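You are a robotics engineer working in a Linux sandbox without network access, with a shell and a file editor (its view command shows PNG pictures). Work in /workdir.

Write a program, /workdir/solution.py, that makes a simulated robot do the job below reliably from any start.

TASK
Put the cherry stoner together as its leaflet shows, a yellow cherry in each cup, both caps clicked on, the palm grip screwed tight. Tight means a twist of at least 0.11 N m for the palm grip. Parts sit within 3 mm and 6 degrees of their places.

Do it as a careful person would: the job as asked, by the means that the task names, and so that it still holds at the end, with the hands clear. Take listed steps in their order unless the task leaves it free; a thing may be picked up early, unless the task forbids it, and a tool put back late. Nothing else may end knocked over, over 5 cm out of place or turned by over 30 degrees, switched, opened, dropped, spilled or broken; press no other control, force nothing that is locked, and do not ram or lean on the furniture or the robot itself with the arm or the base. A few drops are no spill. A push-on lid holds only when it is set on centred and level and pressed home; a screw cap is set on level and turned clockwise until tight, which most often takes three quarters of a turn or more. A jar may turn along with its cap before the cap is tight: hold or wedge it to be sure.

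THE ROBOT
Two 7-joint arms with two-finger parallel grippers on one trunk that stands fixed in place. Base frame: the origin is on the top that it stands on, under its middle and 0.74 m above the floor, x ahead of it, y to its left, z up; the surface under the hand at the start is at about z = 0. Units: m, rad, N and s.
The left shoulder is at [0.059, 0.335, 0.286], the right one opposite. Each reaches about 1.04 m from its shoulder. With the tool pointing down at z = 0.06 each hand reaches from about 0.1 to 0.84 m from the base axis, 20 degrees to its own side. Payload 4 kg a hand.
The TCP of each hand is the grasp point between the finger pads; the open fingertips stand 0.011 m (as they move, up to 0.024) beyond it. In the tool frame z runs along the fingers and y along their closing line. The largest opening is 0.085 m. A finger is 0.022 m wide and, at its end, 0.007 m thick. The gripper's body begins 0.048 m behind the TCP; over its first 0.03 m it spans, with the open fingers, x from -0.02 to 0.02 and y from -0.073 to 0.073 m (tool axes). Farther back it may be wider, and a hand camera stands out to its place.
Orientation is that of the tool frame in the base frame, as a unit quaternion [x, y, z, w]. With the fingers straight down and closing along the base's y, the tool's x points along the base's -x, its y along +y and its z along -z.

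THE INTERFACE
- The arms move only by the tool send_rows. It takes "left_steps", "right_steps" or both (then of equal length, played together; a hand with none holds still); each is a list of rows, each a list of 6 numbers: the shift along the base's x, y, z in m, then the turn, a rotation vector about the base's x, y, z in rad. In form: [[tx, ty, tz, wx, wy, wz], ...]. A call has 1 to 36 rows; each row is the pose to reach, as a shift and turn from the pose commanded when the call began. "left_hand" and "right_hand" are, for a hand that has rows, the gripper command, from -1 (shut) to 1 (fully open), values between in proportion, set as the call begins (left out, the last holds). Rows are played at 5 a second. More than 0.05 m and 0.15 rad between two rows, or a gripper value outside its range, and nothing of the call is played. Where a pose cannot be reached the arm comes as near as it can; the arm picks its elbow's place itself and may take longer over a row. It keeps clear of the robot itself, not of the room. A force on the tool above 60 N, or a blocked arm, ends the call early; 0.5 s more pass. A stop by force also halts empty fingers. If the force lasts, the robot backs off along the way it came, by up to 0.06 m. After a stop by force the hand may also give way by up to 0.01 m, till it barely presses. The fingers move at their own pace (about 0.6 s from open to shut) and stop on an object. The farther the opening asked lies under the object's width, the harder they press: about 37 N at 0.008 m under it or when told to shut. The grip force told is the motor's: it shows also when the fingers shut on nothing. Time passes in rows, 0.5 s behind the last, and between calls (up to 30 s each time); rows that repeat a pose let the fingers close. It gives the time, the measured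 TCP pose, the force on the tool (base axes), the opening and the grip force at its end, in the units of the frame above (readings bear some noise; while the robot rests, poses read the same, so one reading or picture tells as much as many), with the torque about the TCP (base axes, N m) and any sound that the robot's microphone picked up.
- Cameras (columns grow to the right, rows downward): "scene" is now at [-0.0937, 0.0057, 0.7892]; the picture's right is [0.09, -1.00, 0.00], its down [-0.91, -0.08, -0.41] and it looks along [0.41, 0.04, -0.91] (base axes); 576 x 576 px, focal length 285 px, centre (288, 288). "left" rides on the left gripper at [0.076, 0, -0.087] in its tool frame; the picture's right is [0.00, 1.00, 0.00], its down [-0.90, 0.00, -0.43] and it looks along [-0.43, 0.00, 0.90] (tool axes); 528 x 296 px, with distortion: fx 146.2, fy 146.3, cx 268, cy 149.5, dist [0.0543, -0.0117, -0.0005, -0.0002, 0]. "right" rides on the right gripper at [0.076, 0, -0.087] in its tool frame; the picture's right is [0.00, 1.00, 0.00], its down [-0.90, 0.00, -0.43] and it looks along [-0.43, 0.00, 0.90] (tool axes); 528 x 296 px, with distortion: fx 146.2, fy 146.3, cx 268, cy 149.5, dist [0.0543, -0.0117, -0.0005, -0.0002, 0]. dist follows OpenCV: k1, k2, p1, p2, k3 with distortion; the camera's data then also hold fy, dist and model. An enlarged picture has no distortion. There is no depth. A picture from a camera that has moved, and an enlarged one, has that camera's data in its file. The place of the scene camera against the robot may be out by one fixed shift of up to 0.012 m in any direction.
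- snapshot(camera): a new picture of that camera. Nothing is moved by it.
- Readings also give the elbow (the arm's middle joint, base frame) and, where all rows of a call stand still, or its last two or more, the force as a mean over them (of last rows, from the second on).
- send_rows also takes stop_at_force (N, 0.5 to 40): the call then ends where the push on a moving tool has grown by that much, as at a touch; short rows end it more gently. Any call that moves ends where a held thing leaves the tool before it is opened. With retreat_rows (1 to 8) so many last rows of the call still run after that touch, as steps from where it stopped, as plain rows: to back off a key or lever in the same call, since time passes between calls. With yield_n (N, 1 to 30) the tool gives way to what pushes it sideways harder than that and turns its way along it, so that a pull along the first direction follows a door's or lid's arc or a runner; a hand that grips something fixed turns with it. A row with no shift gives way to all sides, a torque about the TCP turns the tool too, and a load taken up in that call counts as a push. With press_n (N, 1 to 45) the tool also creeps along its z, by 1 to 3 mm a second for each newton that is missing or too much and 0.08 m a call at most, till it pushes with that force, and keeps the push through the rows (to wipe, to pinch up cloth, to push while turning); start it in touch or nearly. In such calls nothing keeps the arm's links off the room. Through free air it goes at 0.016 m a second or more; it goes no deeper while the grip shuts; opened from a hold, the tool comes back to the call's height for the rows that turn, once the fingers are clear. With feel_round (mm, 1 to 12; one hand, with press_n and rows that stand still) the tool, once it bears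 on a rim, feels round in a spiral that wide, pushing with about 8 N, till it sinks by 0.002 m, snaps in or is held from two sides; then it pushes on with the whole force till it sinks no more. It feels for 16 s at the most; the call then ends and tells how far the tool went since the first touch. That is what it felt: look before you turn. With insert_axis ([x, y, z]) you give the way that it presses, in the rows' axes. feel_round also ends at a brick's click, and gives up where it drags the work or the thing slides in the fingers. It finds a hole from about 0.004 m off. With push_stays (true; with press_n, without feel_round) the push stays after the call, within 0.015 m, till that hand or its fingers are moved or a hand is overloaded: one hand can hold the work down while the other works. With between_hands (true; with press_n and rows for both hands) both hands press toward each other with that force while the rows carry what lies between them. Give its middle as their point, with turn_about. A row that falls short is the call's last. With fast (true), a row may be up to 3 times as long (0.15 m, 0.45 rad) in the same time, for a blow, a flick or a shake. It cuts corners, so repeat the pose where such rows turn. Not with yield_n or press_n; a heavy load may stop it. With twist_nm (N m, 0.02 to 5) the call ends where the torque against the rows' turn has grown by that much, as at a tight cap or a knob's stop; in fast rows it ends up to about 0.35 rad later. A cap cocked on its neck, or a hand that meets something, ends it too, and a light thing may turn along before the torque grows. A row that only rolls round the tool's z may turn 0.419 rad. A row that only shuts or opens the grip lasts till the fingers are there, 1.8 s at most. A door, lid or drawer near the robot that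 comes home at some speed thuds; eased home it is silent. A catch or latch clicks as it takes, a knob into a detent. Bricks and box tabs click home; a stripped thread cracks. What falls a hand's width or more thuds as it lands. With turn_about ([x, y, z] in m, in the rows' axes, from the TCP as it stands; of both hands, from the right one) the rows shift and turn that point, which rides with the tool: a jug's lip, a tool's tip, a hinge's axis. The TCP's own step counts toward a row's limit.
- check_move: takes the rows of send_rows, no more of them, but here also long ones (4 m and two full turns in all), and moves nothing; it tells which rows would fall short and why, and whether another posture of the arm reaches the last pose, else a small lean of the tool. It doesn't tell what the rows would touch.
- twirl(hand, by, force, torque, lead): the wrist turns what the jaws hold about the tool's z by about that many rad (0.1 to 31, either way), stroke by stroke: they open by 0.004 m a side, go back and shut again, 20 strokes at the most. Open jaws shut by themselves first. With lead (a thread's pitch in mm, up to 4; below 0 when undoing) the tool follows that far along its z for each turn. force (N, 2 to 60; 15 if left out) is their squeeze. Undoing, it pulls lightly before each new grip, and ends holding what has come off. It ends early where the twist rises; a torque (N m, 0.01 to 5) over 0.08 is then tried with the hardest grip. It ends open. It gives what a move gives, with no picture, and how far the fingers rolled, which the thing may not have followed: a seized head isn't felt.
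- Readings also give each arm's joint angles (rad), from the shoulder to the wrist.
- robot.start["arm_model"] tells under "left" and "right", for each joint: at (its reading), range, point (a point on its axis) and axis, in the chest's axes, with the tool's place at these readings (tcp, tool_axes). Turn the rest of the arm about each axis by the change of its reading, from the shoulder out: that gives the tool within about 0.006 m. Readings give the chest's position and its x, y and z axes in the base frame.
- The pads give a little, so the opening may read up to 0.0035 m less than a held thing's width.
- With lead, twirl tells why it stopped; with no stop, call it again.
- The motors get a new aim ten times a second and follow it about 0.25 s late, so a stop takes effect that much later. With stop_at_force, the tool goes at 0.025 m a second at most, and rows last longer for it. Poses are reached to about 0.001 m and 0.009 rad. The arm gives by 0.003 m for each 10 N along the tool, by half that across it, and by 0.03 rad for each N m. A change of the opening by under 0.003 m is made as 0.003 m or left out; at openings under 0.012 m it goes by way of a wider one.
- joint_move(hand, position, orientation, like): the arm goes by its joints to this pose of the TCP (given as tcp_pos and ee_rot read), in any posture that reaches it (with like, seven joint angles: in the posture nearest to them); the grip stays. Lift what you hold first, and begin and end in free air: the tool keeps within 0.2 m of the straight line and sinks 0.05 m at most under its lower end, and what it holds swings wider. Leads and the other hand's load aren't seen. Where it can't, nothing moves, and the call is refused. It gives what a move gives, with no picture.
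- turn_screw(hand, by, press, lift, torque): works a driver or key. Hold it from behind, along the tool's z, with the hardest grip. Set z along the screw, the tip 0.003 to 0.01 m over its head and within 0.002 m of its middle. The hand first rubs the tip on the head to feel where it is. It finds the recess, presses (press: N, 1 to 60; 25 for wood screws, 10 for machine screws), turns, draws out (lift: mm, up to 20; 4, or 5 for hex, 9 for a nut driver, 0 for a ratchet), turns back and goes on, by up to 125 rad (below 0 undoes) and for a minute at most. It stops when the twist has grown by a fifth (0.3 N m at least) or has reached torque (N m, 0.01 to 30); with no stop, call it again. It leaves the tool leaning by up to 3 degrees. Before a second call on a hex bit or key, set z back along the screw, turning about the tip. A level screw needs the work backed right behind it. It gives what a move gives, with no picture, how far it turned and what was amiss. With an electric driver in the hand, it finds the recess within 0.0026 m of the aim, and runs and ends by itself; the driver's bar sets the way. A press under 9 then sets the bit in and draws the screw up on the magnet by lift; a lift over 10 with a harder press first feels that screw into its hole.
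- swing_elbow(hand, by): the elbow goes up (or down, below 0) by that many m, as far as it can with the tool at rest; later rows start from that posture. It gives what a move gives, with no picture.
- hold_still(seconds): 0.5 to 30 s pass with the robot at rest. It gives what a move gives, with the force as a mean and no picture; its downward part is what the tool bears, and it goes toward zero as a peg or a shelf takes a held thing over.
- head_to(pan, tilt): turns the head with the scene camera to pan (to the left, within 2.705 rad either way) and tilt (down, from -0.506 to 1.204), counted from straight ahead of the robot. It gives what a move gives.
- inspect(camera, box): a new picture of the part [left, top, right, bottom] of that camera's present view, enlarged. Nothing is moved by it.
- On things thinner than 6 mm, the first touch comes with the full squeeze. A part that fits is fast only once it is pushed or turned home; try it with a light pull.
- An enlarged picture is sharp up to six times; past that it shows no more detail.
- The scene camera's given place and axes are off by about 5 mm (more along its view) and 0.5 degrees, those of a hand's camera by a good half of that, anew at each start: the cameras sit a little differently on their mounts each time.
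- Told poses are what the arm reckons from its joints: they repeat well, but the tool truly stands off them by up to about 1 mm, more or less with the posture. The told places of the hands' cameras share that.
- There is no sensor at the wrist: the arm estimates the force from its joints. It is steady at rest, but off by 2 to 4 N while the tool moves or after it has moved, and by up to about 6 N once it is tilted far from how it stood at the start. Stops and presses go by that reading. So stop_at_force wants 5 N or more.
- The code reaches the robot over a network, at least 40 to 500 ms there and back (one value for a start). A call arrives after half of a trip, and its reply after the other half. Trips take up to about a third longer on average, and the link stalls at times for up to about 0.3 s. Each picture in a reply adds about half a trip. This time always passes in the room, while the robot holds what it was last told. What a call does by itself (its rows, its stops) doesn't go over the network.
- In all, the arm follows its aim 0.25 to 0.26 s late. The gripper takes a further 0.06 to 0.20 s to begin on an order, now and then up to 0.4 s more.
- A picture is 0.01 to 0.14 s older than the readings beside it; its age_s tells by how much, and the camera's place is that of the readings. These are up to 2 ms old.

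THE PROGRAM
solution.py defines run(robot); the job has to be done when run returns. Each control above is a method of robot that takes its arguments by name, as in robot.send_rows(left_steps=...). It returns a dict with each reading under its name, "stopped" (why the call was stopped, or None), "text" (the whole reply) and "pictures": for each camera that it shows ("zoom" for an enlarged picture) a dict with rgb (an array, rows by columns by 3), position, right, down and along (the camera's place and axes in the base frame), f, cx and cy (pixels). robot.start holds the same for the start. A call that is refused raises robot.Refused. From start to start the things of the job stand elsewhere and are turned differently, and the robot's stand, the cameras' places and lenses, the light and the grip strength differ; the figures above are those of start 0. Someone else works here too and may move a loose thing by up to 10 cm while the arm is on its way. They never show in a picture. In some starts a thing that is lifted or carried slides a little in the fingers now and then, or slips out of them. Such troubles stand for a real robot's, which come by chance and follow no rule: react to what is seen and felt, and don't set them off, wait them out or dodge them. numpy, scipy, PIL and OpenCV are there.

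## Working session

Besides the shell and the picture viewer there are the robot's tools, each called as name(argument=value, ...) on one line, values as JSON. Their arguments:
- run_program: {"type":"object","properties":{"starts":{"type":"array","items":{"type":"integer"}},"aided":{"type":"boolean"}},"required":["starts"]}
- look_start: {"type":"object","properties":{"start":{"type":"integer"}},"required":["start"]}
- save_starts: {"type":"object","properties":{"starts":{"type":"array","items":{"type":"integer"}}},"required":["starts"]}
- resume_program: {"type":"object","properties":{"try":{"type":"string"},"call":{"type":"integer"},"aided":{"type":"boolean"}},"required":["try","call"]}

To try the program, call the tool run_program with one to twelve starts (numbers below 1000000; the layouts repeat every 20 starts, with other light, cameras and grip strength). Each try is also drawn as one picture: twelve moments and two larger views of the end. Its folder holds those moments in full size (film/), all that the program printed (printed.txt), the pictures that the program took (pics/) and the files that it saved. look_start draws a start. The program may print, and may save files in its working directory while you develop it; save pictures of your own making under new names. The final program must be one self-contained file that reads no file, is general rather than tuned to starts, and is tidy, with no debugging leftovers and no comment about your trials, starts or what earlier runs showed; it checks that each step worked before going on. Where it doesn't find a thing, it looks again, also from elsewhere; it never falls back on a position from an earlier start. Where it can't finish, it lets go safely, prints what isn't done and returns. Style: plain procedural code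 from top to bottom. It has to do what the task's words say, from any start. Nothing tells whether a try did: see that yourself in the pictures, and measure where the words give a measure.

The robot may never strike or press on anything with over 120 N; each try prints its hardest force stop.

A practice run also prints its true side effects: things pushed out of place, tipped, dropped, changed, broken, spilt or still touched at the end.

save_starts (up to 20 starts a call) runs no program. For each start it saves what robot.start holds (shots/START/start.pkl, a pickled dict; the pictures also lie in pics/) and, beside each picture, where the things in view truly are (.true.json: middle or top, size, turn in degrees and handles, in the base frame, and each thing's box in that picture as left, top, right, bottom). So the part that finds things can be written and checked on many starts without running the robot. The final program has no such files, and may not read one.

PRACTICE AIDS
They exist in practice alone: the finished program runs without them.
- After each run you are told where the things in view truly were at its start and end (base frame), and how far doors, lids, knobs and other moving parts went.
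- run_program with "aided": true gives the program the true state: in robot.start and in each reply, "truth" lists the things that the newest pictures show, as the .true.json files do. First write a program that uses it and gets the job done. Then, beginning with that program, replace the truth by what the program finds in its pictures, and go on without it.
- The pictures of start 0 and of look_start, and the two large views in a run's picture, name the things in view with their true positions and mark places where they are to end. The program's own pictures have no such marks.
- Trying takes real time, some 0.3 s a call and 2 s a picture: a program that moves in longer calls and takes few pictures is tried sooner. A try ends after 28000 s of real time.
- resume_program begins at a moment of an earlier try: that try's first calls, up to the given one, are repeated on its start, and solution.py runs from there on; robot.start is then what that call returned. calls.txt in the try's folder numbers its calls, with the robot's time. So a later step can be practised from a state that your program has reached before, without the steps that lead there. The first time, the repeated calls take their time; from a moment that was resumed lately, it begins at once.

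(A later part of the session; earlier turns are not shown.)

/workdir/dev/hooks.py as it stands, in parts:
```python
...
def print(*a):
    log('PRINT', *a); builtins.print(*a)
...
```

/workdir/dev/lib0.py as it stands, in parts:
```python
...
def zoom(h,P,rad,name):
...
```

View /workdir/runs/048_start52019/film.png

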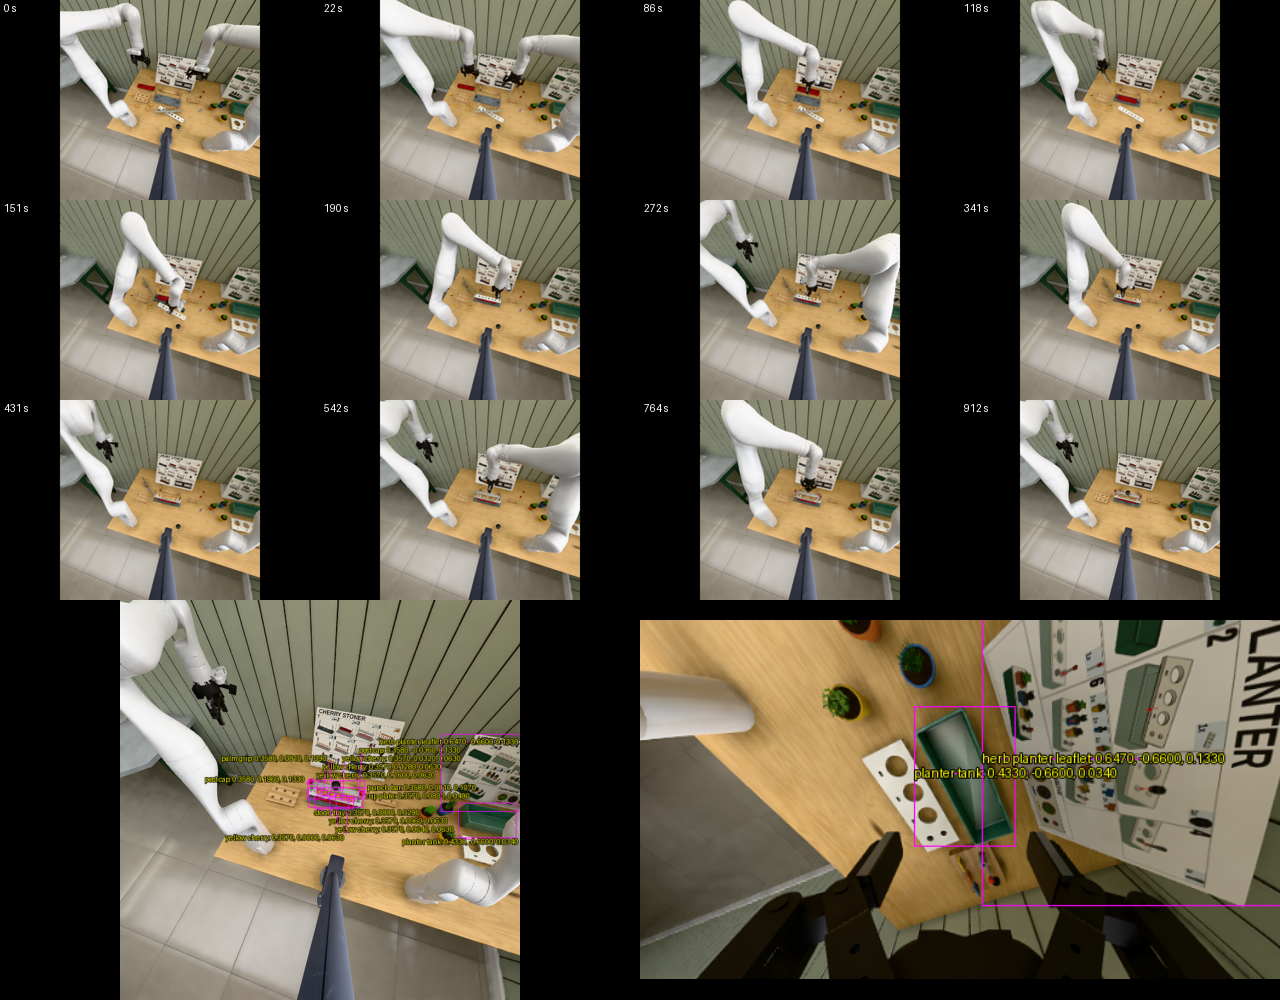

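```bash
cd /workdir && grep -h twirl runs/047*/log.txt runs/045*/log.txt | cut -c1-420; for d in runs/048*; do echo "$(basename $d) $(grep -c twirl $d/calls.txt) $(tr '\n' ' ' < $d/printed.txt)"; done; md5sum solution.py
```

```text
[489 869]     twirl {'hand': 'left', 'by': 16, 'torque': 0.3, 'lead': 1.0} {'fingers rolled': 16.005, 'strokes': 6}
[490 923]     twirl {'hand': 'left', 'by': 16, 'torque': 0.3, 'lead': 1.0} {'stopped': 'the twist at the wrist rose to the torque asked for', 'fingers rolled': 8.919, 'strokes': 5}
[491 935]     twirl {'hand': 'left', 'by': 16, 'torque': 0.3, 'lead': 1.0} {'stopped': 'the twist at the wrist rose to the torque asked for', 'fingers rolled': 0.035, 'strokes': 2}
[429 792]     twirl {'hand': 'left', 'by': 16, 'torque': 0.3, 'lead': 1.0} {'fingers rolled': 16.005, 'strokes': 6}
[430 847]     twirl {'hand': 'left', 'by': 16, 'torque': 0.3, 'lead': 1.0} {'stopped': 'the twist at the wrist rose to the torque asked for', 'fingers rolled': 8.901, 'strokes': 5}
[431 859]     twirl {'hand': 'left', 'by': 16, 'torque': 0.3, 'lead': 1.0} {'stopped': 'the twist at the wrist rose to the torque asked for', 'fingers rolled': 0.035, 'strokes': 2}
048_start52004 3 Setback: the tray is not where it was. 
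048_start52005 3 
048_start52010 3 Setback: the cap is not where it was. 
048_start52011 3 
048_start52012 3 
048_start52013 3 
048_start52014 3 
048_start52015 3 
048_start52016 3 
048_start52017 3 
048_start52018 3 
048_start52019 3 Setback: the cap is not where it was. 
3120c200c5b96b022bcf10c6d6198363  solution.py
```

run_program(starts=[63000,63001,63002,63003,63006,63007,63008,63009], aided=false)

```text
start 63000: the program ran to its end; ended at 718 s after 387 calls; force stops 0; side effects: none; picture: runs/049_start63000/film.png
truly, at the start (base frame, m): stone tray middle [0.463, 0.285, 0.012], turned -103.0 degrees; cup plate middle [0.253, -0.02, 0.005], turned -90.0 degrees; yellow cherry middle [0.288, -0.007, 0.012], turned -93.0 degrees; yellow cherry middle [0.383, 0.297, 0.012], turned -138.0 degrees; yellow cherry middle [0.27, -0.059, 0.022], turned 40.0 degrees; yellow cherry middle [0.122, 0.23, 0.012], turned 119.0 degrees; yellow cherry middle [0.271, -0.134, 0.022], turned 75.0 degrees; yellow cherry middle [0.17, 0.094, 0.012], turned -156.0 degrees; return spring middle [0.283, -0.334, 0.028], turned -68.0 degrees; return spring middle [0.271, -0.173, 0.028], turned -133.0 degrees; punch bar middle [0.486, -0.016, 0.037], turned 84.0 degrees; post cap middle [0.142, -0.027, 0.01], turned -131.0 degrees; post cap middle [0.48, -0.298, 0.01], turned 25.0 degrees; palm grip middle [0.149, -0.148, 0.017], turned 62.0 degrees; spring holder middle [0.428, -0.27, 0.016], turned -90.0 degrees; cherry holder middle [0.318, 0.24, 0.007], turned -90.0 degrees
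truly, at the end (base frame, m): stone tray middle [0.358, -0.021, 0.029], turned -90.0 degrees; cup plate middle [0.358, -0.02, 0.049], turned -90.0 degrees; yellow cherry middle [0.358, -0.036, 0.063], turned 162.0 degrees; yellow cherry middle [0.358, 0.06, 0.063], turned 135.0 degrees; yellow cherry middle [0.358, -0.1, 0.063], turned -157.0 degrees; yellow cherry middle [0.358, 0.028, 0.063], turned -122.0 degrees; yellow cherry middle [0.358, -0.068, 0.063], turned 118.0 degrees; yellow cherry middle [0.358, -0.004, 0.063], turned 55.0 degrees; return spring middle [0.358, 0.096, 0.082], turned 36.0 degrees; return spring middle [0.358, -0.136, 0.082], turned -178.0 degrees; punch bar middle [0.358, -0.019, 0.107], turned 90.0 degrees; post cap middle [0.358, 0.096, 0.133], turned -131.0 degrees; post cap middle [0.358, -0.136, 0.133], turned 22.0 degrees; palm grip middle [0.358, -0.019, 0.139], turned 35.0 degrees; blue chive pot middle [0.438, -0.535, 0.057], turned -90.0 degrees; orange basil pot middle [0.388, -0.445, 0.046], turned -90.0 degrees

start 63001: the program ran to its end; ended at 748 s after 379 calls; force stops 0; side effects: none; picture: runs/049_start63001/film.png
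truly, at the start (base frame, m): stone tray middle [0.398, 0.295, 0.012], turned -90.0 degrees; cup plate middle [0.19, 0.068, 0.005], turned 78.0 degrees; yellow cherry middle [0.492, 0.27, 0.012], turned -115.0 degrees; yellow cherry middle [0.039, 0.165, 0.012], turned 116.0 degrees; yellow cherry middle [0.134, 0.28, 0.012], turned 179.0 degrees; yellow cherry middle [0.183, 0.329, 0.012], turned -35.0 degrees; yellow cherry middle [0.343, 0.263, 0.012], turned 173.0 degrees; yellow cherry middle [0.201, 0.077, 0.022], turned -120.0 degrees; return spring middle [0.163, -0.099, 0.007], turned -12.0 degrees; return spring middle [0.333, -0.316, 0.028], turned 171.0 degrees; punch bar middle [0.415, 0.011, 0.037], turned -82.0 degrees; post cap middle [0.155, -0.183, 0.01], turned 62.0 degrees; post cap middle [0.159, -0.309, 0.01], turned 141.0 degrees; palm grip middle [0.212, -0.134, 0.017], turned -164.0 degrees; cherry stoner leaflet middle [0.578, -0.005, 0.133], turned -89.0 degrees; spring holder middle [0.378, -0.22, 0.016], turned -90.0 degrees
truly, at the end (base frame, m): stone tray middle [0.308, 0.031, 0.029], turned -90.0 degrees; cup plate middle [0.308, 0.03, 0.049], turned 90.0 degrees; yellow cherry middle [0.308, -0.05, 0.063], turned -71.0 degrees; yellow cherry middle [0.308, 0.014, 0.063], turned -5.0 degrees; yellow cherry middle [0.308, 0.11, 0.063], turned -57.0 degrees; yellow cherry middle [0.308, 0.078, 0.063], turned 69.0 degrees; yellow cherry middle [0.308, 0.046, 0.063], turned 67.0 degrees; yellow cherry middle [0.308, -0.018, 0.063], turned 92.0 degrees; return spring middle [0.308, 0.146, 0.082], turned -30.0 degrees; return spring middle [0.309, -0.087, 0.082], turned 112.0 degrees; punch bar middle [0.308, 0.03, 0.107], turned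 -90.0 degrees; post cap middle [0.308, -0.086, 0.133], turned -114.0 degrees; post cap middle [0.308, 0.146, 0.133], turned 98.0 degrees; palm grip middle [0.308, 0.03, 0.139], turned 48.0 degrees; blue chive pot middle [0.388, -0.485, 0.057], turned -90.0 degrees; herb planter leaflet middle [0.597, -0.71, 0.133], turned -90.0 degrees

start 63002: the program ran to its end; ended at 875 s after 406 calls; force stops 0; side effects: none; picture: runs/049_start63002/film.png
truly, at the start (base frame, m): stone tray middle [0.463, 0.221, 0.012], turned -93.0 degrees; cup plate middle [0.277, -0.003, 0.005], turned -90.0 degrees; yellow cherry middle [0.122, 0.093, 0.012], turned -136.0 degrees; yellow cherry middle [0.394, 0.353, 0.012], turned -117.0 degrees; yellow cherry middle [0.137, 0.268, 0.012], turned 23.0 degrees; yellow cherry middle [0.405, 0.306, 0.012], turned -92.0 degrees; yellow cherry middle [0.398, 0.263, 0.012], turned -104.0 degrees; yellow cherry middle [0.159, -0.095, 0.012], turned -54.0 degrees; return spring middle [0.243, -0.21, 0.028], turned -106.0 degrees; return spring middle [0.333, -0.359, 0.028], turned -39.0 degrees; punch bar middle [0.453, -0.066, 0.037], turned -90.0 degrees; post cap middle [0.13, -0.17, 0.01], turned 103.0 degrees; post cap middle [0.505, 0.033, 0.01], turned -129.0 degrees; palm grip middle [0.322, -0.207, 0.017], turned 84.0 degrees; cherry holder middle [0.318, 0.24, 0.007], turned -90.0 degrees; punch bar holder middle [0.453, -0.066, 0.023], turned -90.0 degrees
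truly, at the end (base frame, m): stone tray middle [0.358, -0.021, 0.029], turned -90.0 degrees; cup plate middle [0.358, -0.021, 0.049], turned -90.0 degrees; yellow cherry middle [0.358, -0.005, 0.063], turned 119.0 degrees; yellow cherry middle [0.358, -0.101, 0.063], turned -145.0 degrees; yellow cherry middle [0.358, 0.059, 0.063], turned 160.0 degrees; yellow cherry middle [0.358, -0.069, 0.063], turned 149.0 degrees; yellow cherry middle [0.358, -0.037, 0.063], turned -179.0 degrees; yellow cherry middle [0.358, 0.027, 0.063], turned 51.0 degrees; return spring middle [0.358, -0.137, 0.082], turned 75.0 degrees; return spring middle [0.358, 0.095, 0.082], turned 52.0 degrees; punch bar middle [0.358, -0.021, 0.107], turned -90.0 degrees; post cap middle [0.358, 0.096, 0.133], turned -71.0 degrees; post cap middle [0.358, -0.136, 0.133], turned 52.0 degrees; palm grip middle [0.358, -0.021, 0.139], turned -123.0 degrees; blue chive pot middle [0.438, -0.535, 0.057], turned -90.0 degrees; orange basil pot middle [0.388, -0.445, 0.046], turned -90.0 degrees

start 63003: the program ran to its end; ended at 740 s after 384 calls; force stops 0; side effects: none; picture: runs/049_start63003/film.png
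truly, at the start (base frame, m): stone tray middle [0.478, 0.284, 0.012], turned 111.0 degrees; cup plate middle [0.253, -0.02, 0.005], turned -90.0 degrees; yellow cherry middle [0.222, 0.325, 0.012], turned 141.0 degrees; yellow cherry middle [0.301, -0.006, 0.012], turned 91.0 degrees; yellow cherry middle [0.17, 0.024, 0.012], turned -164.0 degrees; yellow cherry middle [0.17, 0.114, 0.012], turned -120.0 degrees; yellow cherry middle [0.067, 0.064, 0.012], turned 3.0 degrees; yellow cherry middle [0.264, 0.081, 0.022], turned 68.0 degrees; return spring middle [0.213, -0.004, 0.028], turned 80.0 degrees; return spring middle [0.372, -0.275, 0.028], turned 10.0 degrees; punch bar middle [0.507, -0.05, 0.037], turned -92.0 degrees; post cap middle [0.505, -0.271, 0.01], turned -160.0 degrees; post cap middle [0.216, -0.227, 0.01], turned 54.0 degrees; palm grip middle [0.11, -0.207, 0.017], turned -68.0 degrees; spring holder middle [0.428, -0.27, 0.016], turned -90.0 degrees; orange basil pot middle [0.388, -0.445, 0.046], turned -90.0 degrees
truly, at the end (base frame, m): stone tray middle [0.358, -0.02, 0.029], turned 90.0 degrees; cup plate middle [0.357, -0.02, 0.049], turned -90.0 degrees; yellow cherry middle [0.357, 0.028, 0.063], turned -171.0 degrees; yellow cherry middle [0.357, 0.06, 0.063], turned -179.0 degrees; yellow cherry middle [0.357, -0.068, 0.063], turned -101.0 degrees; yellow cherry middle [0.357, -0.004, 0.063], turned 90.0 degrees; yellow cherry middle [0.357, -0.036, 0.063], turned 34.0 degrees; yellow cherry middle [0.357, -0.1, 0.063], turned 172.0 degrees; return spring middle [0.358, -0.136, 0.082], turned 65.0 degrees; return spring middle [0.358, 0.096, 0.082], turned 54.0 degrees; punch bar middle [0.358, -0.019, 0.107], turned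 -90.0 degrees; post cap middle [0.358, -0.136, 0.133], turned -68.0 degrees; post cap middle [0.358, 0.096, 0.133], turned -122.0 degrees; palm grip middle [0.358, -0.019, 0.139], turned -111.0 degrees; blue chive pot middle [0.438, -0.535, 0.057], turned -90.0 degrees; yellow thyme pot middle [0.298, -0.53, 0.044], turned -90.0 degrees

start 63006: the program ran to its end; ended at 871 s after 433 calls; force stops 0; side effects: none; picture: runs/049_start63006/film.png
truly, at the start (base frame, m): stone tray middle [0.435, 0.452, 0.012], turned -104.0 degrees; cup plate middle [0.171, 0.287, 0.005], turned -85.0 degrees; yellow cherry middle [0.126, 0.551, 0.012], turned 46.0 degrees; yellow cherry middle [0.15, 0.405, 0.022], turned 69.0 degrees; yellow cherry middle [0.118, 0.482, 0.012], turned -52.0 degrees; yellow cherry middle [0.253, 0.138, 0.012], turned -111.0 degrees; yellow cherry middle [0.505, 0.312, 0.012], turned -7.0 degrees; yellow cherry middle [0.187, 0.523, 0.012], turned 148.0 degrees; return spring middle [0.497, -0.075, 0.028], turned -104.0 degrees; return spring middle [0.4, 0.023, 0.028], turned 92.0 degrees; punch bar middle [0.478, 0.133, 0.037], turned -83.0 degrees; post cap middle [0.32, -0.05, 0.01], turned 58.0 degrees; palm grip middle [0.147, 0.071, 0.017], turned -68.0 degrees; stoner base middle [0.358, 0.18, 0.068], turned -90.0 degrees; punch bar holder middle [0.478, 0.133, 0.023], turned -83.0 degrees; spring holder middle [0.428, -0.07, 0.016], turned -90.0 degrees
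truly, at the end (base frame, m): stone tray middle [0.357, 0.179, 0.029], turned -90.0 degrees; cup plate middle [0.358, 0.18, 0.049], turned -90.0 degrees; yellow cherry middle [0.358, 0.228, 0.063], turned -107.0 degrees; yellow cherry middle [0.358, 0.132, 0.063], turned -37.0 degrees; yellow cherry middle [0.357, 0.26, 0.063], turned -37.0 degrees; yellow cherry middle [0.358, 0.164, 0.063], turned 115.0 degrees; yellow cherry middle [0.358, 0.1, 0.063], turned 55.0 degrees; yellow cherry middle [0.358, 0.196, 0.063], turned 11.0 degrees; return spring middle [0.357, 0.063, 0.082], turned -29.0 degrees; return spring middle [0.357, 0.296, 0.082], turned -76.0 degrees; punch bar middle [0.358, 0.179, 0.107], turned -90.0 degrees; post cap middle [0.358, 0.064, 0.133], turned -153.0 degrees; post cap middle [0.358, 0.296, 0.133], turned 24.0 degrees; palm grip middle [0.358, 0.179, 0.139], turned -129.0 degrees; planter tank middle [0.433, -0.56, 0.034], turned -90.0 degrees; herb planter leaflet middle [0.647, -0.56, 0.133], turned -90.0 degrees
Setback: the palm grip is not where it was.

start 63007: the program ran to its end; ended at 732 s after 416 calls; force stops 0; side effects: none; picture: runs/049_start63007/film.png
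truly, at the start (base frame, m): stone tray middle [0.479, 0.259, 0.012], turned 90.0 degrees; cup plate middle [0.253, -0.02, 0.005], turned -90.0 degrees; yellow cherry middle [0.412, 0.204, 0.012], turned -179.0 degrees; yellow cherry middle [0.286, 0.055, 0.012], turned 4.0 degrees; yellow cherry middle [0.193, -0.054, 0.012], turned 171.0 degrees; yellow cherry middle [0.143, 0.09, 0.012], turned 125.0 degrees; yellow cherry middle [0.29, 0.35, 0.012], turned 160.0 degrees; yellow cherry middle [0.177, -0.009, 0.012], turned -131.0 degrees; return spring middle [0.174, -0.275, 0.028], turned -155.0 degrees; return spring middle [0.214, -0.336, 0.028], turned 169.0 degrees; punch bar middle [0.497, 0.012, 0.037], turned -94.0 degrees; post cap middle [0.501, -0.208, 0.01], turned 125.0 degrees; post cap middle [0.281, -0.264, 0.01], turned -104.0 degrees; palm grip middle [0.216, -0.197, 0.017], turned -33.0 degrees; spring holder middle [0.428, -0.27, 0.016], turned -90.0 degrees; cherry holder middle [0.318, 0.24, 0.007], turned -90.0 degrees
truly, at the end (base frame, m): stone tray middle [0.357, -0.021, 0.029], turned 90.0 degrees; cup plate middle [0.357, -0.02, 0.049], turned -90.0 degrees; yellow cherry middle [0.357, -0.1, 0.063], turned -73.0 degrees; yellow cherry middle [0.357, -0.068, 0.063], turned 110.0 degrees; yellow cherry middle [0.357, -0.004, 0.063], turned -39.0 degrees; yellow cherry middle [0.357, 0.028, 0.063], turned 6.0 degrees; yellow cherry middle [0.357, 0.06, 0.063], turned 145.0 degrees; yellow cherry middle [0.357, -0.036, 0.063], turned 20.0 degrees; return spring middle [0.357, -0.136, 0.082], turned 160.0 degrees; return spring middle [0.358, 0.096, 0.082], turned -89.0 degrees; punch bar middle [0.357, -0.019, 0.107], turned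 90.0 degrees; post cap middle [0.358, -0.136, 0.133], turned 169.0 degrees; post cap middle [0.358, 0.096, 0.133], turned -149.0 degrees; palm grip middle [0.357, -0.019, 0.139], turned 149.0 degrees; blue chive pot middle [0.438, -0.535, 0.057], turned -90.0 degrees; yellow thyme pot middle [0.298, -0.53, 0.044], turned -90.0 degrees
Setback: the bar has slipped.

start 63008: the program ran to its end; ended at 891 s after 510 calls; force stops 0; side effects: none; picture: runs/049_start63008/film.png
truly, at the start (base frame, m): stone tray middle [0.434, 0.245, 0.012], turned -85.0 degrees; cup plate middle [0.253, -0.02, 0.005], turned -90.0 degrees; yellow cherry middle [0.062, 0.229, 0.012], turned -166.0 degrees; yellow cherry middle [0.17, 0.007, 0.012], turned -88.0 degrees; yellow cherry middle [0.179, 0.114, 0.012], turned -171.0 degrees; yellow cherry middle [0.208, 0.24, 0.012], turned 111.0 degrees; yellow cherry middle [0.263, 0.369, 0.012], turned 100.0 degrees; yellow cherry middle [0.262, 0.065, 0.022], turned 118.0 degrees; return spring middle [0.29, -0.013, 0.028], turned -16.0 degrees; return spring middle [0.217, -0.09, 0.028], turned -85.0 degrees; punch bar middle [0.448, -0.019, 0.037], turned -88.0 degrees; post cap middle [0.314, -0.244, 0.01], turned 35.0 degrees; post cap middle [0.248, -0.255, 0.01], turned 14.0 degrees; palm grip middle [0.256, -0.368, 0.017], turned -164.0 degrees; cherry holder middle [0.318, 0.24, 0.007], turned -90.0 degrees; stoner base middle [0.358, -0.02, 0.068], turned -90.0 degrees
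truly, at the end (base frame, m): stone tray middle [0.357, -0.02, 0.029], turned -90.0 degrees; cup plate middle [0.357, -0.02, 0.049], turned -91.0 degrees; yellow cherry middle [0.358, 0.06, 0.063], turned -42.0 degrees; yellow cherry middle [0.357, -0.068, 0.063], turned 120.0 degrees; yellow cherry middle [0.357, -0.036, 0.063], turned 84.0 degrees; yellow cherry middle [0.358, -0.004, 0.063], turned -10.0 degrees; yellow cherry middle [0.358, 0.028, 0.063], turned 13.0 degrees; yellow cherry middle [0.357, -0.1, 0.063], turned 88.0 degrees; return spring middle [0.356, -0.136, 0.082], turned 135.0 degrees; return spring middle [0.358, 0.096, 0.082], turned 99.0 degrees; punch bar middle [0.357, -0.02, 0.107], turned -90.0 degrees; post cap middle [0.357, -0.136, 0.133], turned -150.0 degrees; post cap middle [0.359, 0.096, 0.133], turned 127.0 degrees; palm grip middle [0.357, -0.02, 0.139], turned 136.0 degrees; blue chive pot middle [0.438, -0.535, 0.057], turned -90.0 degrees; orange basil pot middle [0.388, -0.445, 0.046], turned -90.0 degrees
Setback: there is no clear way for the hand.
Setback: the cap is not where it was.

start 63009: the program ran to its end; ended at 902 s after 515 calls; force stops 0; side effects: none; picture: runs/049_start63009/film.png
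truly, at the start (base frame, m): stone tray middle [0.488, 0.385, 0.012], turned -133.0 degrees; cup plate middle [0.17, -0.001, 0.005], turned 91.0 degrees; yellow cherry middle [0.277, 0.433, 0.012], turned 172.0 degrees; yellow cherry middle [0.05, 0.233, 0.012], turned 55.0 degrees; yellow cherry middle [0.332, 0.479, 0.012], turned -149.0 degrees; yellow cherry middle [0.147, 0.338, 0.012], turned -75.0 degrees; yellow cherry middle [0.251, 0.214, 0.012], turned -87.0 degrees; yellow cherry middle [0.168, 0.281, 0.012], turned 12.0 degrees; return spring middle [0.477, -0.149, 0.028], turned 171.0 degrees; return spring middle [0.43, -0.052, 0.028], turned 170.0 degrees; punch bar middle [0.456, 0.137, 0.037], turned -87.0 degrees; post cap middle [0.275, -0.111, 0.01], turned 85.0 degrees; post cap middle [0.256, -0.292, 0.01], turned 13.0 degrees; palm grip middle [0.157, -0.224, 0.017], turned 110.0 degrees; stoner base middle [0.358, 0.08, 0.068], turned -90.0 degrees; cherry stoner leaflet middle [0.623, 0.017, 0.133], turned -96.0 degrees
truly, at the end (base frame, m): stone tray middle [0.358, 0.081, 0.029], turned -90.0 degrees; cup plate middle [0.357, 0.08, 0.049], turned 90.0 degrees; yellow cherry middle [0.357, 0.096, 0.063], turned 9.0 degrees; yellow cherry middle [0.358, 0.128, 0.063], turned -175.0 degrees; yellow cherry middle [0.357, 0.032, 0.063], turned 136.0 degrees; yellow cherry middle [0.358, 0.16, 0.063], turned 13.0 degrees; yellow cherry middle [0.357, 0.0, 0.063], turned 168.0 degrees; yellow cherry middle [0.357, 0.064, 0.063], turned 132.0 degrees; return spring middle [0.356, -0.036, 0.082], turned -10.0 degrees; return spring middle [0.359, 0.196, 0.082], turned -131.0 degrees; punch bar middle [0.358, 0.08, 0.107], turned -90.0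 degrees; post cap middle [0.356, -0.036, 0.133], turned -96.0 degrees; post cap middle [0.359, 0.196, 0.133], turned -167.0 degrees; palm grip middle [0.358, 0.08, 0.139], turned 97.0 degrees; planter tank middle [0.433, -0.66, 0.034], turned -90.0 degrees; herb planter leaflet middle [0.647, -0.66, 0.133], turned -90.0 degrees
Setback: the tray has slipped.
Setback: there is no clear way for the hand.
```

```bash
cd /workdir && cat > /tmp/sv.py <<'E'
import sys,re
for d in sys.argv[1:]:
    L=[l.split() for l in open(d+'/calls.txt')]
    k=''.join('i' if l[-1]=='inspect' else 's' for l in L)
    print(d,[(m.start()+1,L[m.start()][1]) for m in re.finditer('(?:i{8}s+){4}i{7,8}',k)])
E
python3 /tmp/sv.py runs/049_start6300[789]; ls runs/049_start63008/film; grep -h -B6 "no clear way" runs/03[3-9]*/log.txt runs/04*/log.txt | cut -c1-200 | head -30
```

```text
runs/049_start63007 [(3, '5.0'), (274, '416.6')]
runs/049_start63008 [(3, '5.0'), (218, '338.7'), (388, '596.4')]
runs/049_start63009 [(3, '8.1'), (70, '102.3'), (294, '450.9')]
00_0s.png
01_22s.png
02_76s.png
03_118s.png
04_148s.png
05_189s.png
06_240s.png
07_298s.png
08_395s.png
09_557s.png
10_691s.png
11_891s.png
[409 811]    rows right 1 stop=8.0 -> [165.9, 147.9, 99.1] gap 29.4 F [-0.2, 0.8, 0.7]  
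[411 811]   confirm bar match 0.95 moved [0.1, -0.7, 1.5] turned [0.0, 0.0, -0.2] (2 pics to #241)
[412 816]    rows right 3 stop=8.0 -> [166.0, 146.9, 28.5] gap 29.4 F [1.0, 0.8, 0.0]  
[414 816]   confirm bar match 0.88 moved [-0.3, 0.0, 1.7] turned [-0.0, 0.0, -0.1] (2 pics to #243)
[415 818]    rows right 1 hand=-1.0 -> [165.9, 147.0, 28.8] gap 12.2 F [1.2, 1.3, 0.3]  
[416 822]    rows right 2 stop=15 -> [166.1, 146.7, 99.3] gap 12.2 F [0.4, 0.1, -3.9]  
[416 822] PRINT Setback: there is no clear way for the hand.
--
[474 932]    rows right 1 stop=8.0 -> [165.3, 148.0, 98.7] gap 30.1 F [0.7, 1.5, 2.7]  
[476 932]   confirm bar match 0.95 moved [0.4, -0.6, 1.3] turned [-0.0, 0.0, -0.2] (2 pics to #287)
[477 937]    rows right 3 stop=8.0 -> [165.8, 146.9, 28.8] gap 30.1 F [-0.2, 0.5, -0.1]  
[479 937]   confirm bar match 0.88 moved [-0.5, -0.0, 1.5] turned [-0.0, 0.0, -0.2] (2 pics to #289)
[480 940]    rows right 1 hand=-1.0 -> [165.9, 146.8, 28.7] gap 12.2 F [-0.4, 0.5, 0.0]  
[481 944]    rows right 2 stop=15 -> [166.1, 147.4, 98.8] gap 12.2 F [0.5, 1.2, -2.7]  
[481 944] PRINT Setback: there is no clear way for the hand.
--
[539 1056]    rows right 1 stop=8.0 -> [165.6, 147.9, 98.7] gap 29.4 F [0.5, -0.3, 0.0]  
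[541 1056]   confirm bar match 0.95 moved [0.2, -0.9, 1.4] turned [-0.0, 0.0, -0.2] (2 pics to #333)
[542 1061]    rows right 3 stop=8.0 -> [165.6, 146.6, 28.7] gap 29.4 F [0.1, 0.6, 2.4]  
[544 1061]   confirm bar match 0.91 moved [-0.2, 0.0, 1.6] turned [-0.0, 0.0, -0.2] (2 pics to #335)
[545 1063]    rows right 1 hand=-1.0 -> [165.7, 146.8, 29.1] gap 12.2 F [0.5, 0.5, 1.8]  
[546 1067]    rows right 2 stop=15 -> [165.6, 146.5, 99.2] gap 12.2 F [-0.3, 0.5, -3.8]  
[546 1067] PRINT Setback: there is no clear way for the hand.
--
[604 1179]    rows right 1 stop=8.0 -> [165.9, 147.2, 98.8] gap 29.4 F [0.9, -0.3, 0.2]  
[606 1179]   confirm bar match 0.95 moved [-0.2, -1.0, 1.3] turned [-0.0, 0.0, -0.3] (2 pics to #379)
[607 1184]    rows right 3 stop=8.0 -> [165.1, 146.4, 28.9] gap 29.4 F [0.0, 0.9, 0.9]  
[609 1184]   confirm bar match 0.90 moved [0.2, 0.4, 1.5] turned [-0.0, 0.0, -0.1] (2 pics to #381)
[610 1187]    rows right 1 hand=-1.0 -> [165.2, 146.2, 28.9] gap 12.2 F [0.0, 1.3, 4.6]  
[611 1190]    rows right 2 stop=15 -> [165.2, 145.7, 99.3] gap 12.2 F [0.6, -0.3, -4.4]  
```

```bash
cd /workdir && for r in 8:190:218 9:268:294; do IFS=: read s a b <<< "$r"; echo "== $s"; sed -n "${a},${b}p" runs/049_start6300$s/calls.txt | awk '{printf "%s:%s%s ", $1, substr($4,1,1), ($4=="inspect"?"":"@"$2)}'; echo; done; python3 - <<'E'
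import glob,os,re
from PIL import Image, ImageDraw
W,H=330,200
M=Image.new('RGB',(W*5,H*4)); row=0
for d,calls in (('runs/049_start63008',218),('runs/049_start63009',294)):
    L=[l.split() for l in open(d+'/calls.txt')]
    n=sum(l[-1]=='inspect' for l in L[:calls-1])
    fs=sorted(glob.glob(d+'/pics/*zoom.png'),key=lambda f:int(os.path.basename(f).split('_')[0]))
    for k,f in enumerate(fs[n-10:n]):
        i=Image.open(f).convert('RGB'); i.thumbnail((W,H)); ImageDraw.Draw(i).text((3,3),d[-5:]+' '+os.path.basename(f),fill=(255,0,255)); M.paste(i,((k%5)*W,(row+k//5)*H))
    row+=2
M.save('/tmp/a.png')
E
```

```text
== 8
190:s@287.2 191:s@288.2 192:s@291.5 193:i 194:i 195:s@297.8 196:s@301.8 197:s@302.7 198:i 199:s@306.2 200:i 201:s@307.3 202:i 203:s@310.8 204:s@315.1 205:s@318.1 206:i 207:i 208:s@320.1 209:s@323.3 210:s@324.3 211:s@327.6 212:i 213:i 214:s@333.6 215:s@336.7 216:s@337.7 217:s@338.7 218:i 
== 9
268:i 269:i 270:s@403.4 271:s@409.4 272:s@410.6 273:i 274:s@414.2 275:i 276:s@416.1 277:i 278:s@419.7 279:s@426.1 280:s@429.2 281:i 282:i 283:s@431.3 284:s@434.5 285:s@435.4 286:s@436.6 287:s@440.0 288:i 289:i 290:s@445.7 291:s@448.8 292:s@449.8 293:s@450.8 294:i 
```

View /tmp/a.png

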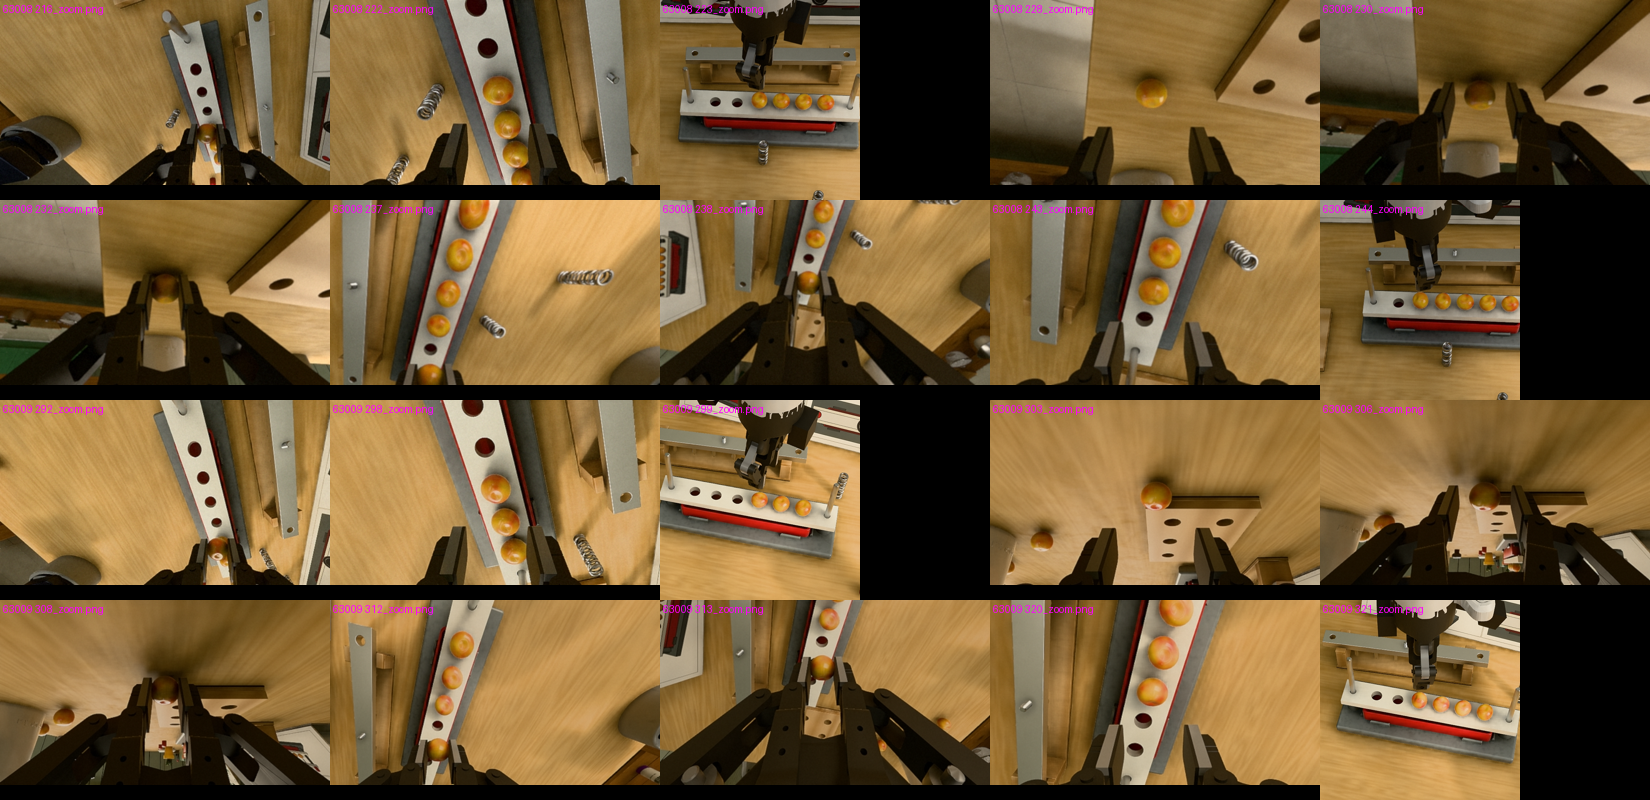

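```bash
cd /workdir && python3 - <<'E'
import glob,os
from PIL import Image, ImageDraw
W,H=300,300
M=Image.new('RGB',(W*5,H*2))
for row,(d,calls) in enumerate((('runs/049_start63007',274),('runs/049_start63009',70))):
    L=[l.split() for l in open(d+'/calls.txt')]
    n=sum(l[-1]=='inspect' for l in L[:calls-1])
    fs=sorted(glob.glob(d+'/pics/*zoom.png'),key=lambda f:int(os.path.basename(f).split('_')[0]))
    for k,f in enumerate([fs[n-1],fs[n+2],fs[n+5],fs[n+6],fs[n+7]]):
        i=Image.open(f).convert('RGB'); i.thumbnail((W,H)); ImageDraw.Draw(i).text((3,3),d[-5:]+' '+os.path.basename(f),fill=(255,0,255)); M.paste(i,(k*W,row*H))
M.save('/tmp/a.png')
E
md5sum solution.py; cmp solution.py runs/049_start63009/solution.py && echo same; grep -c "dev hooks" solution.py; grep -n -i -E "truth|open\(|pickle|imread" solution.py | wc -l
```

```text
3120c200c5b96b022bcf10c6d6198363  solution.py
same
0
0
```

View /tmp/a.png

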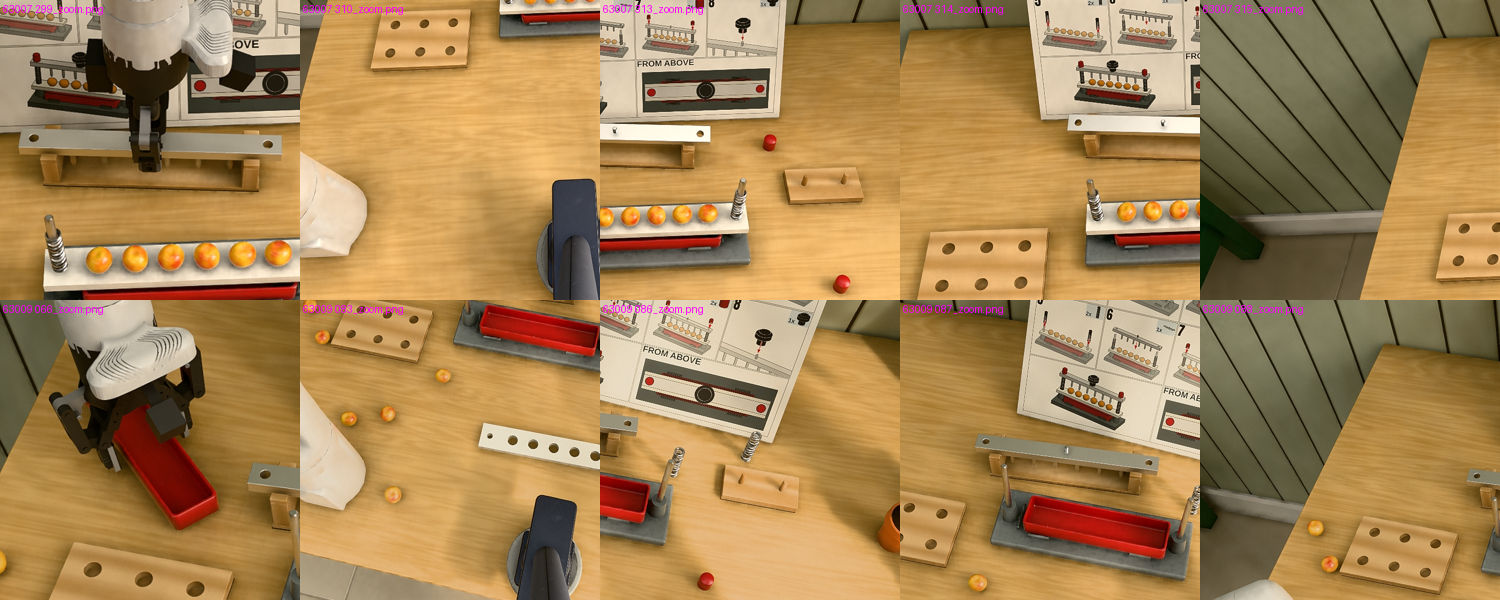

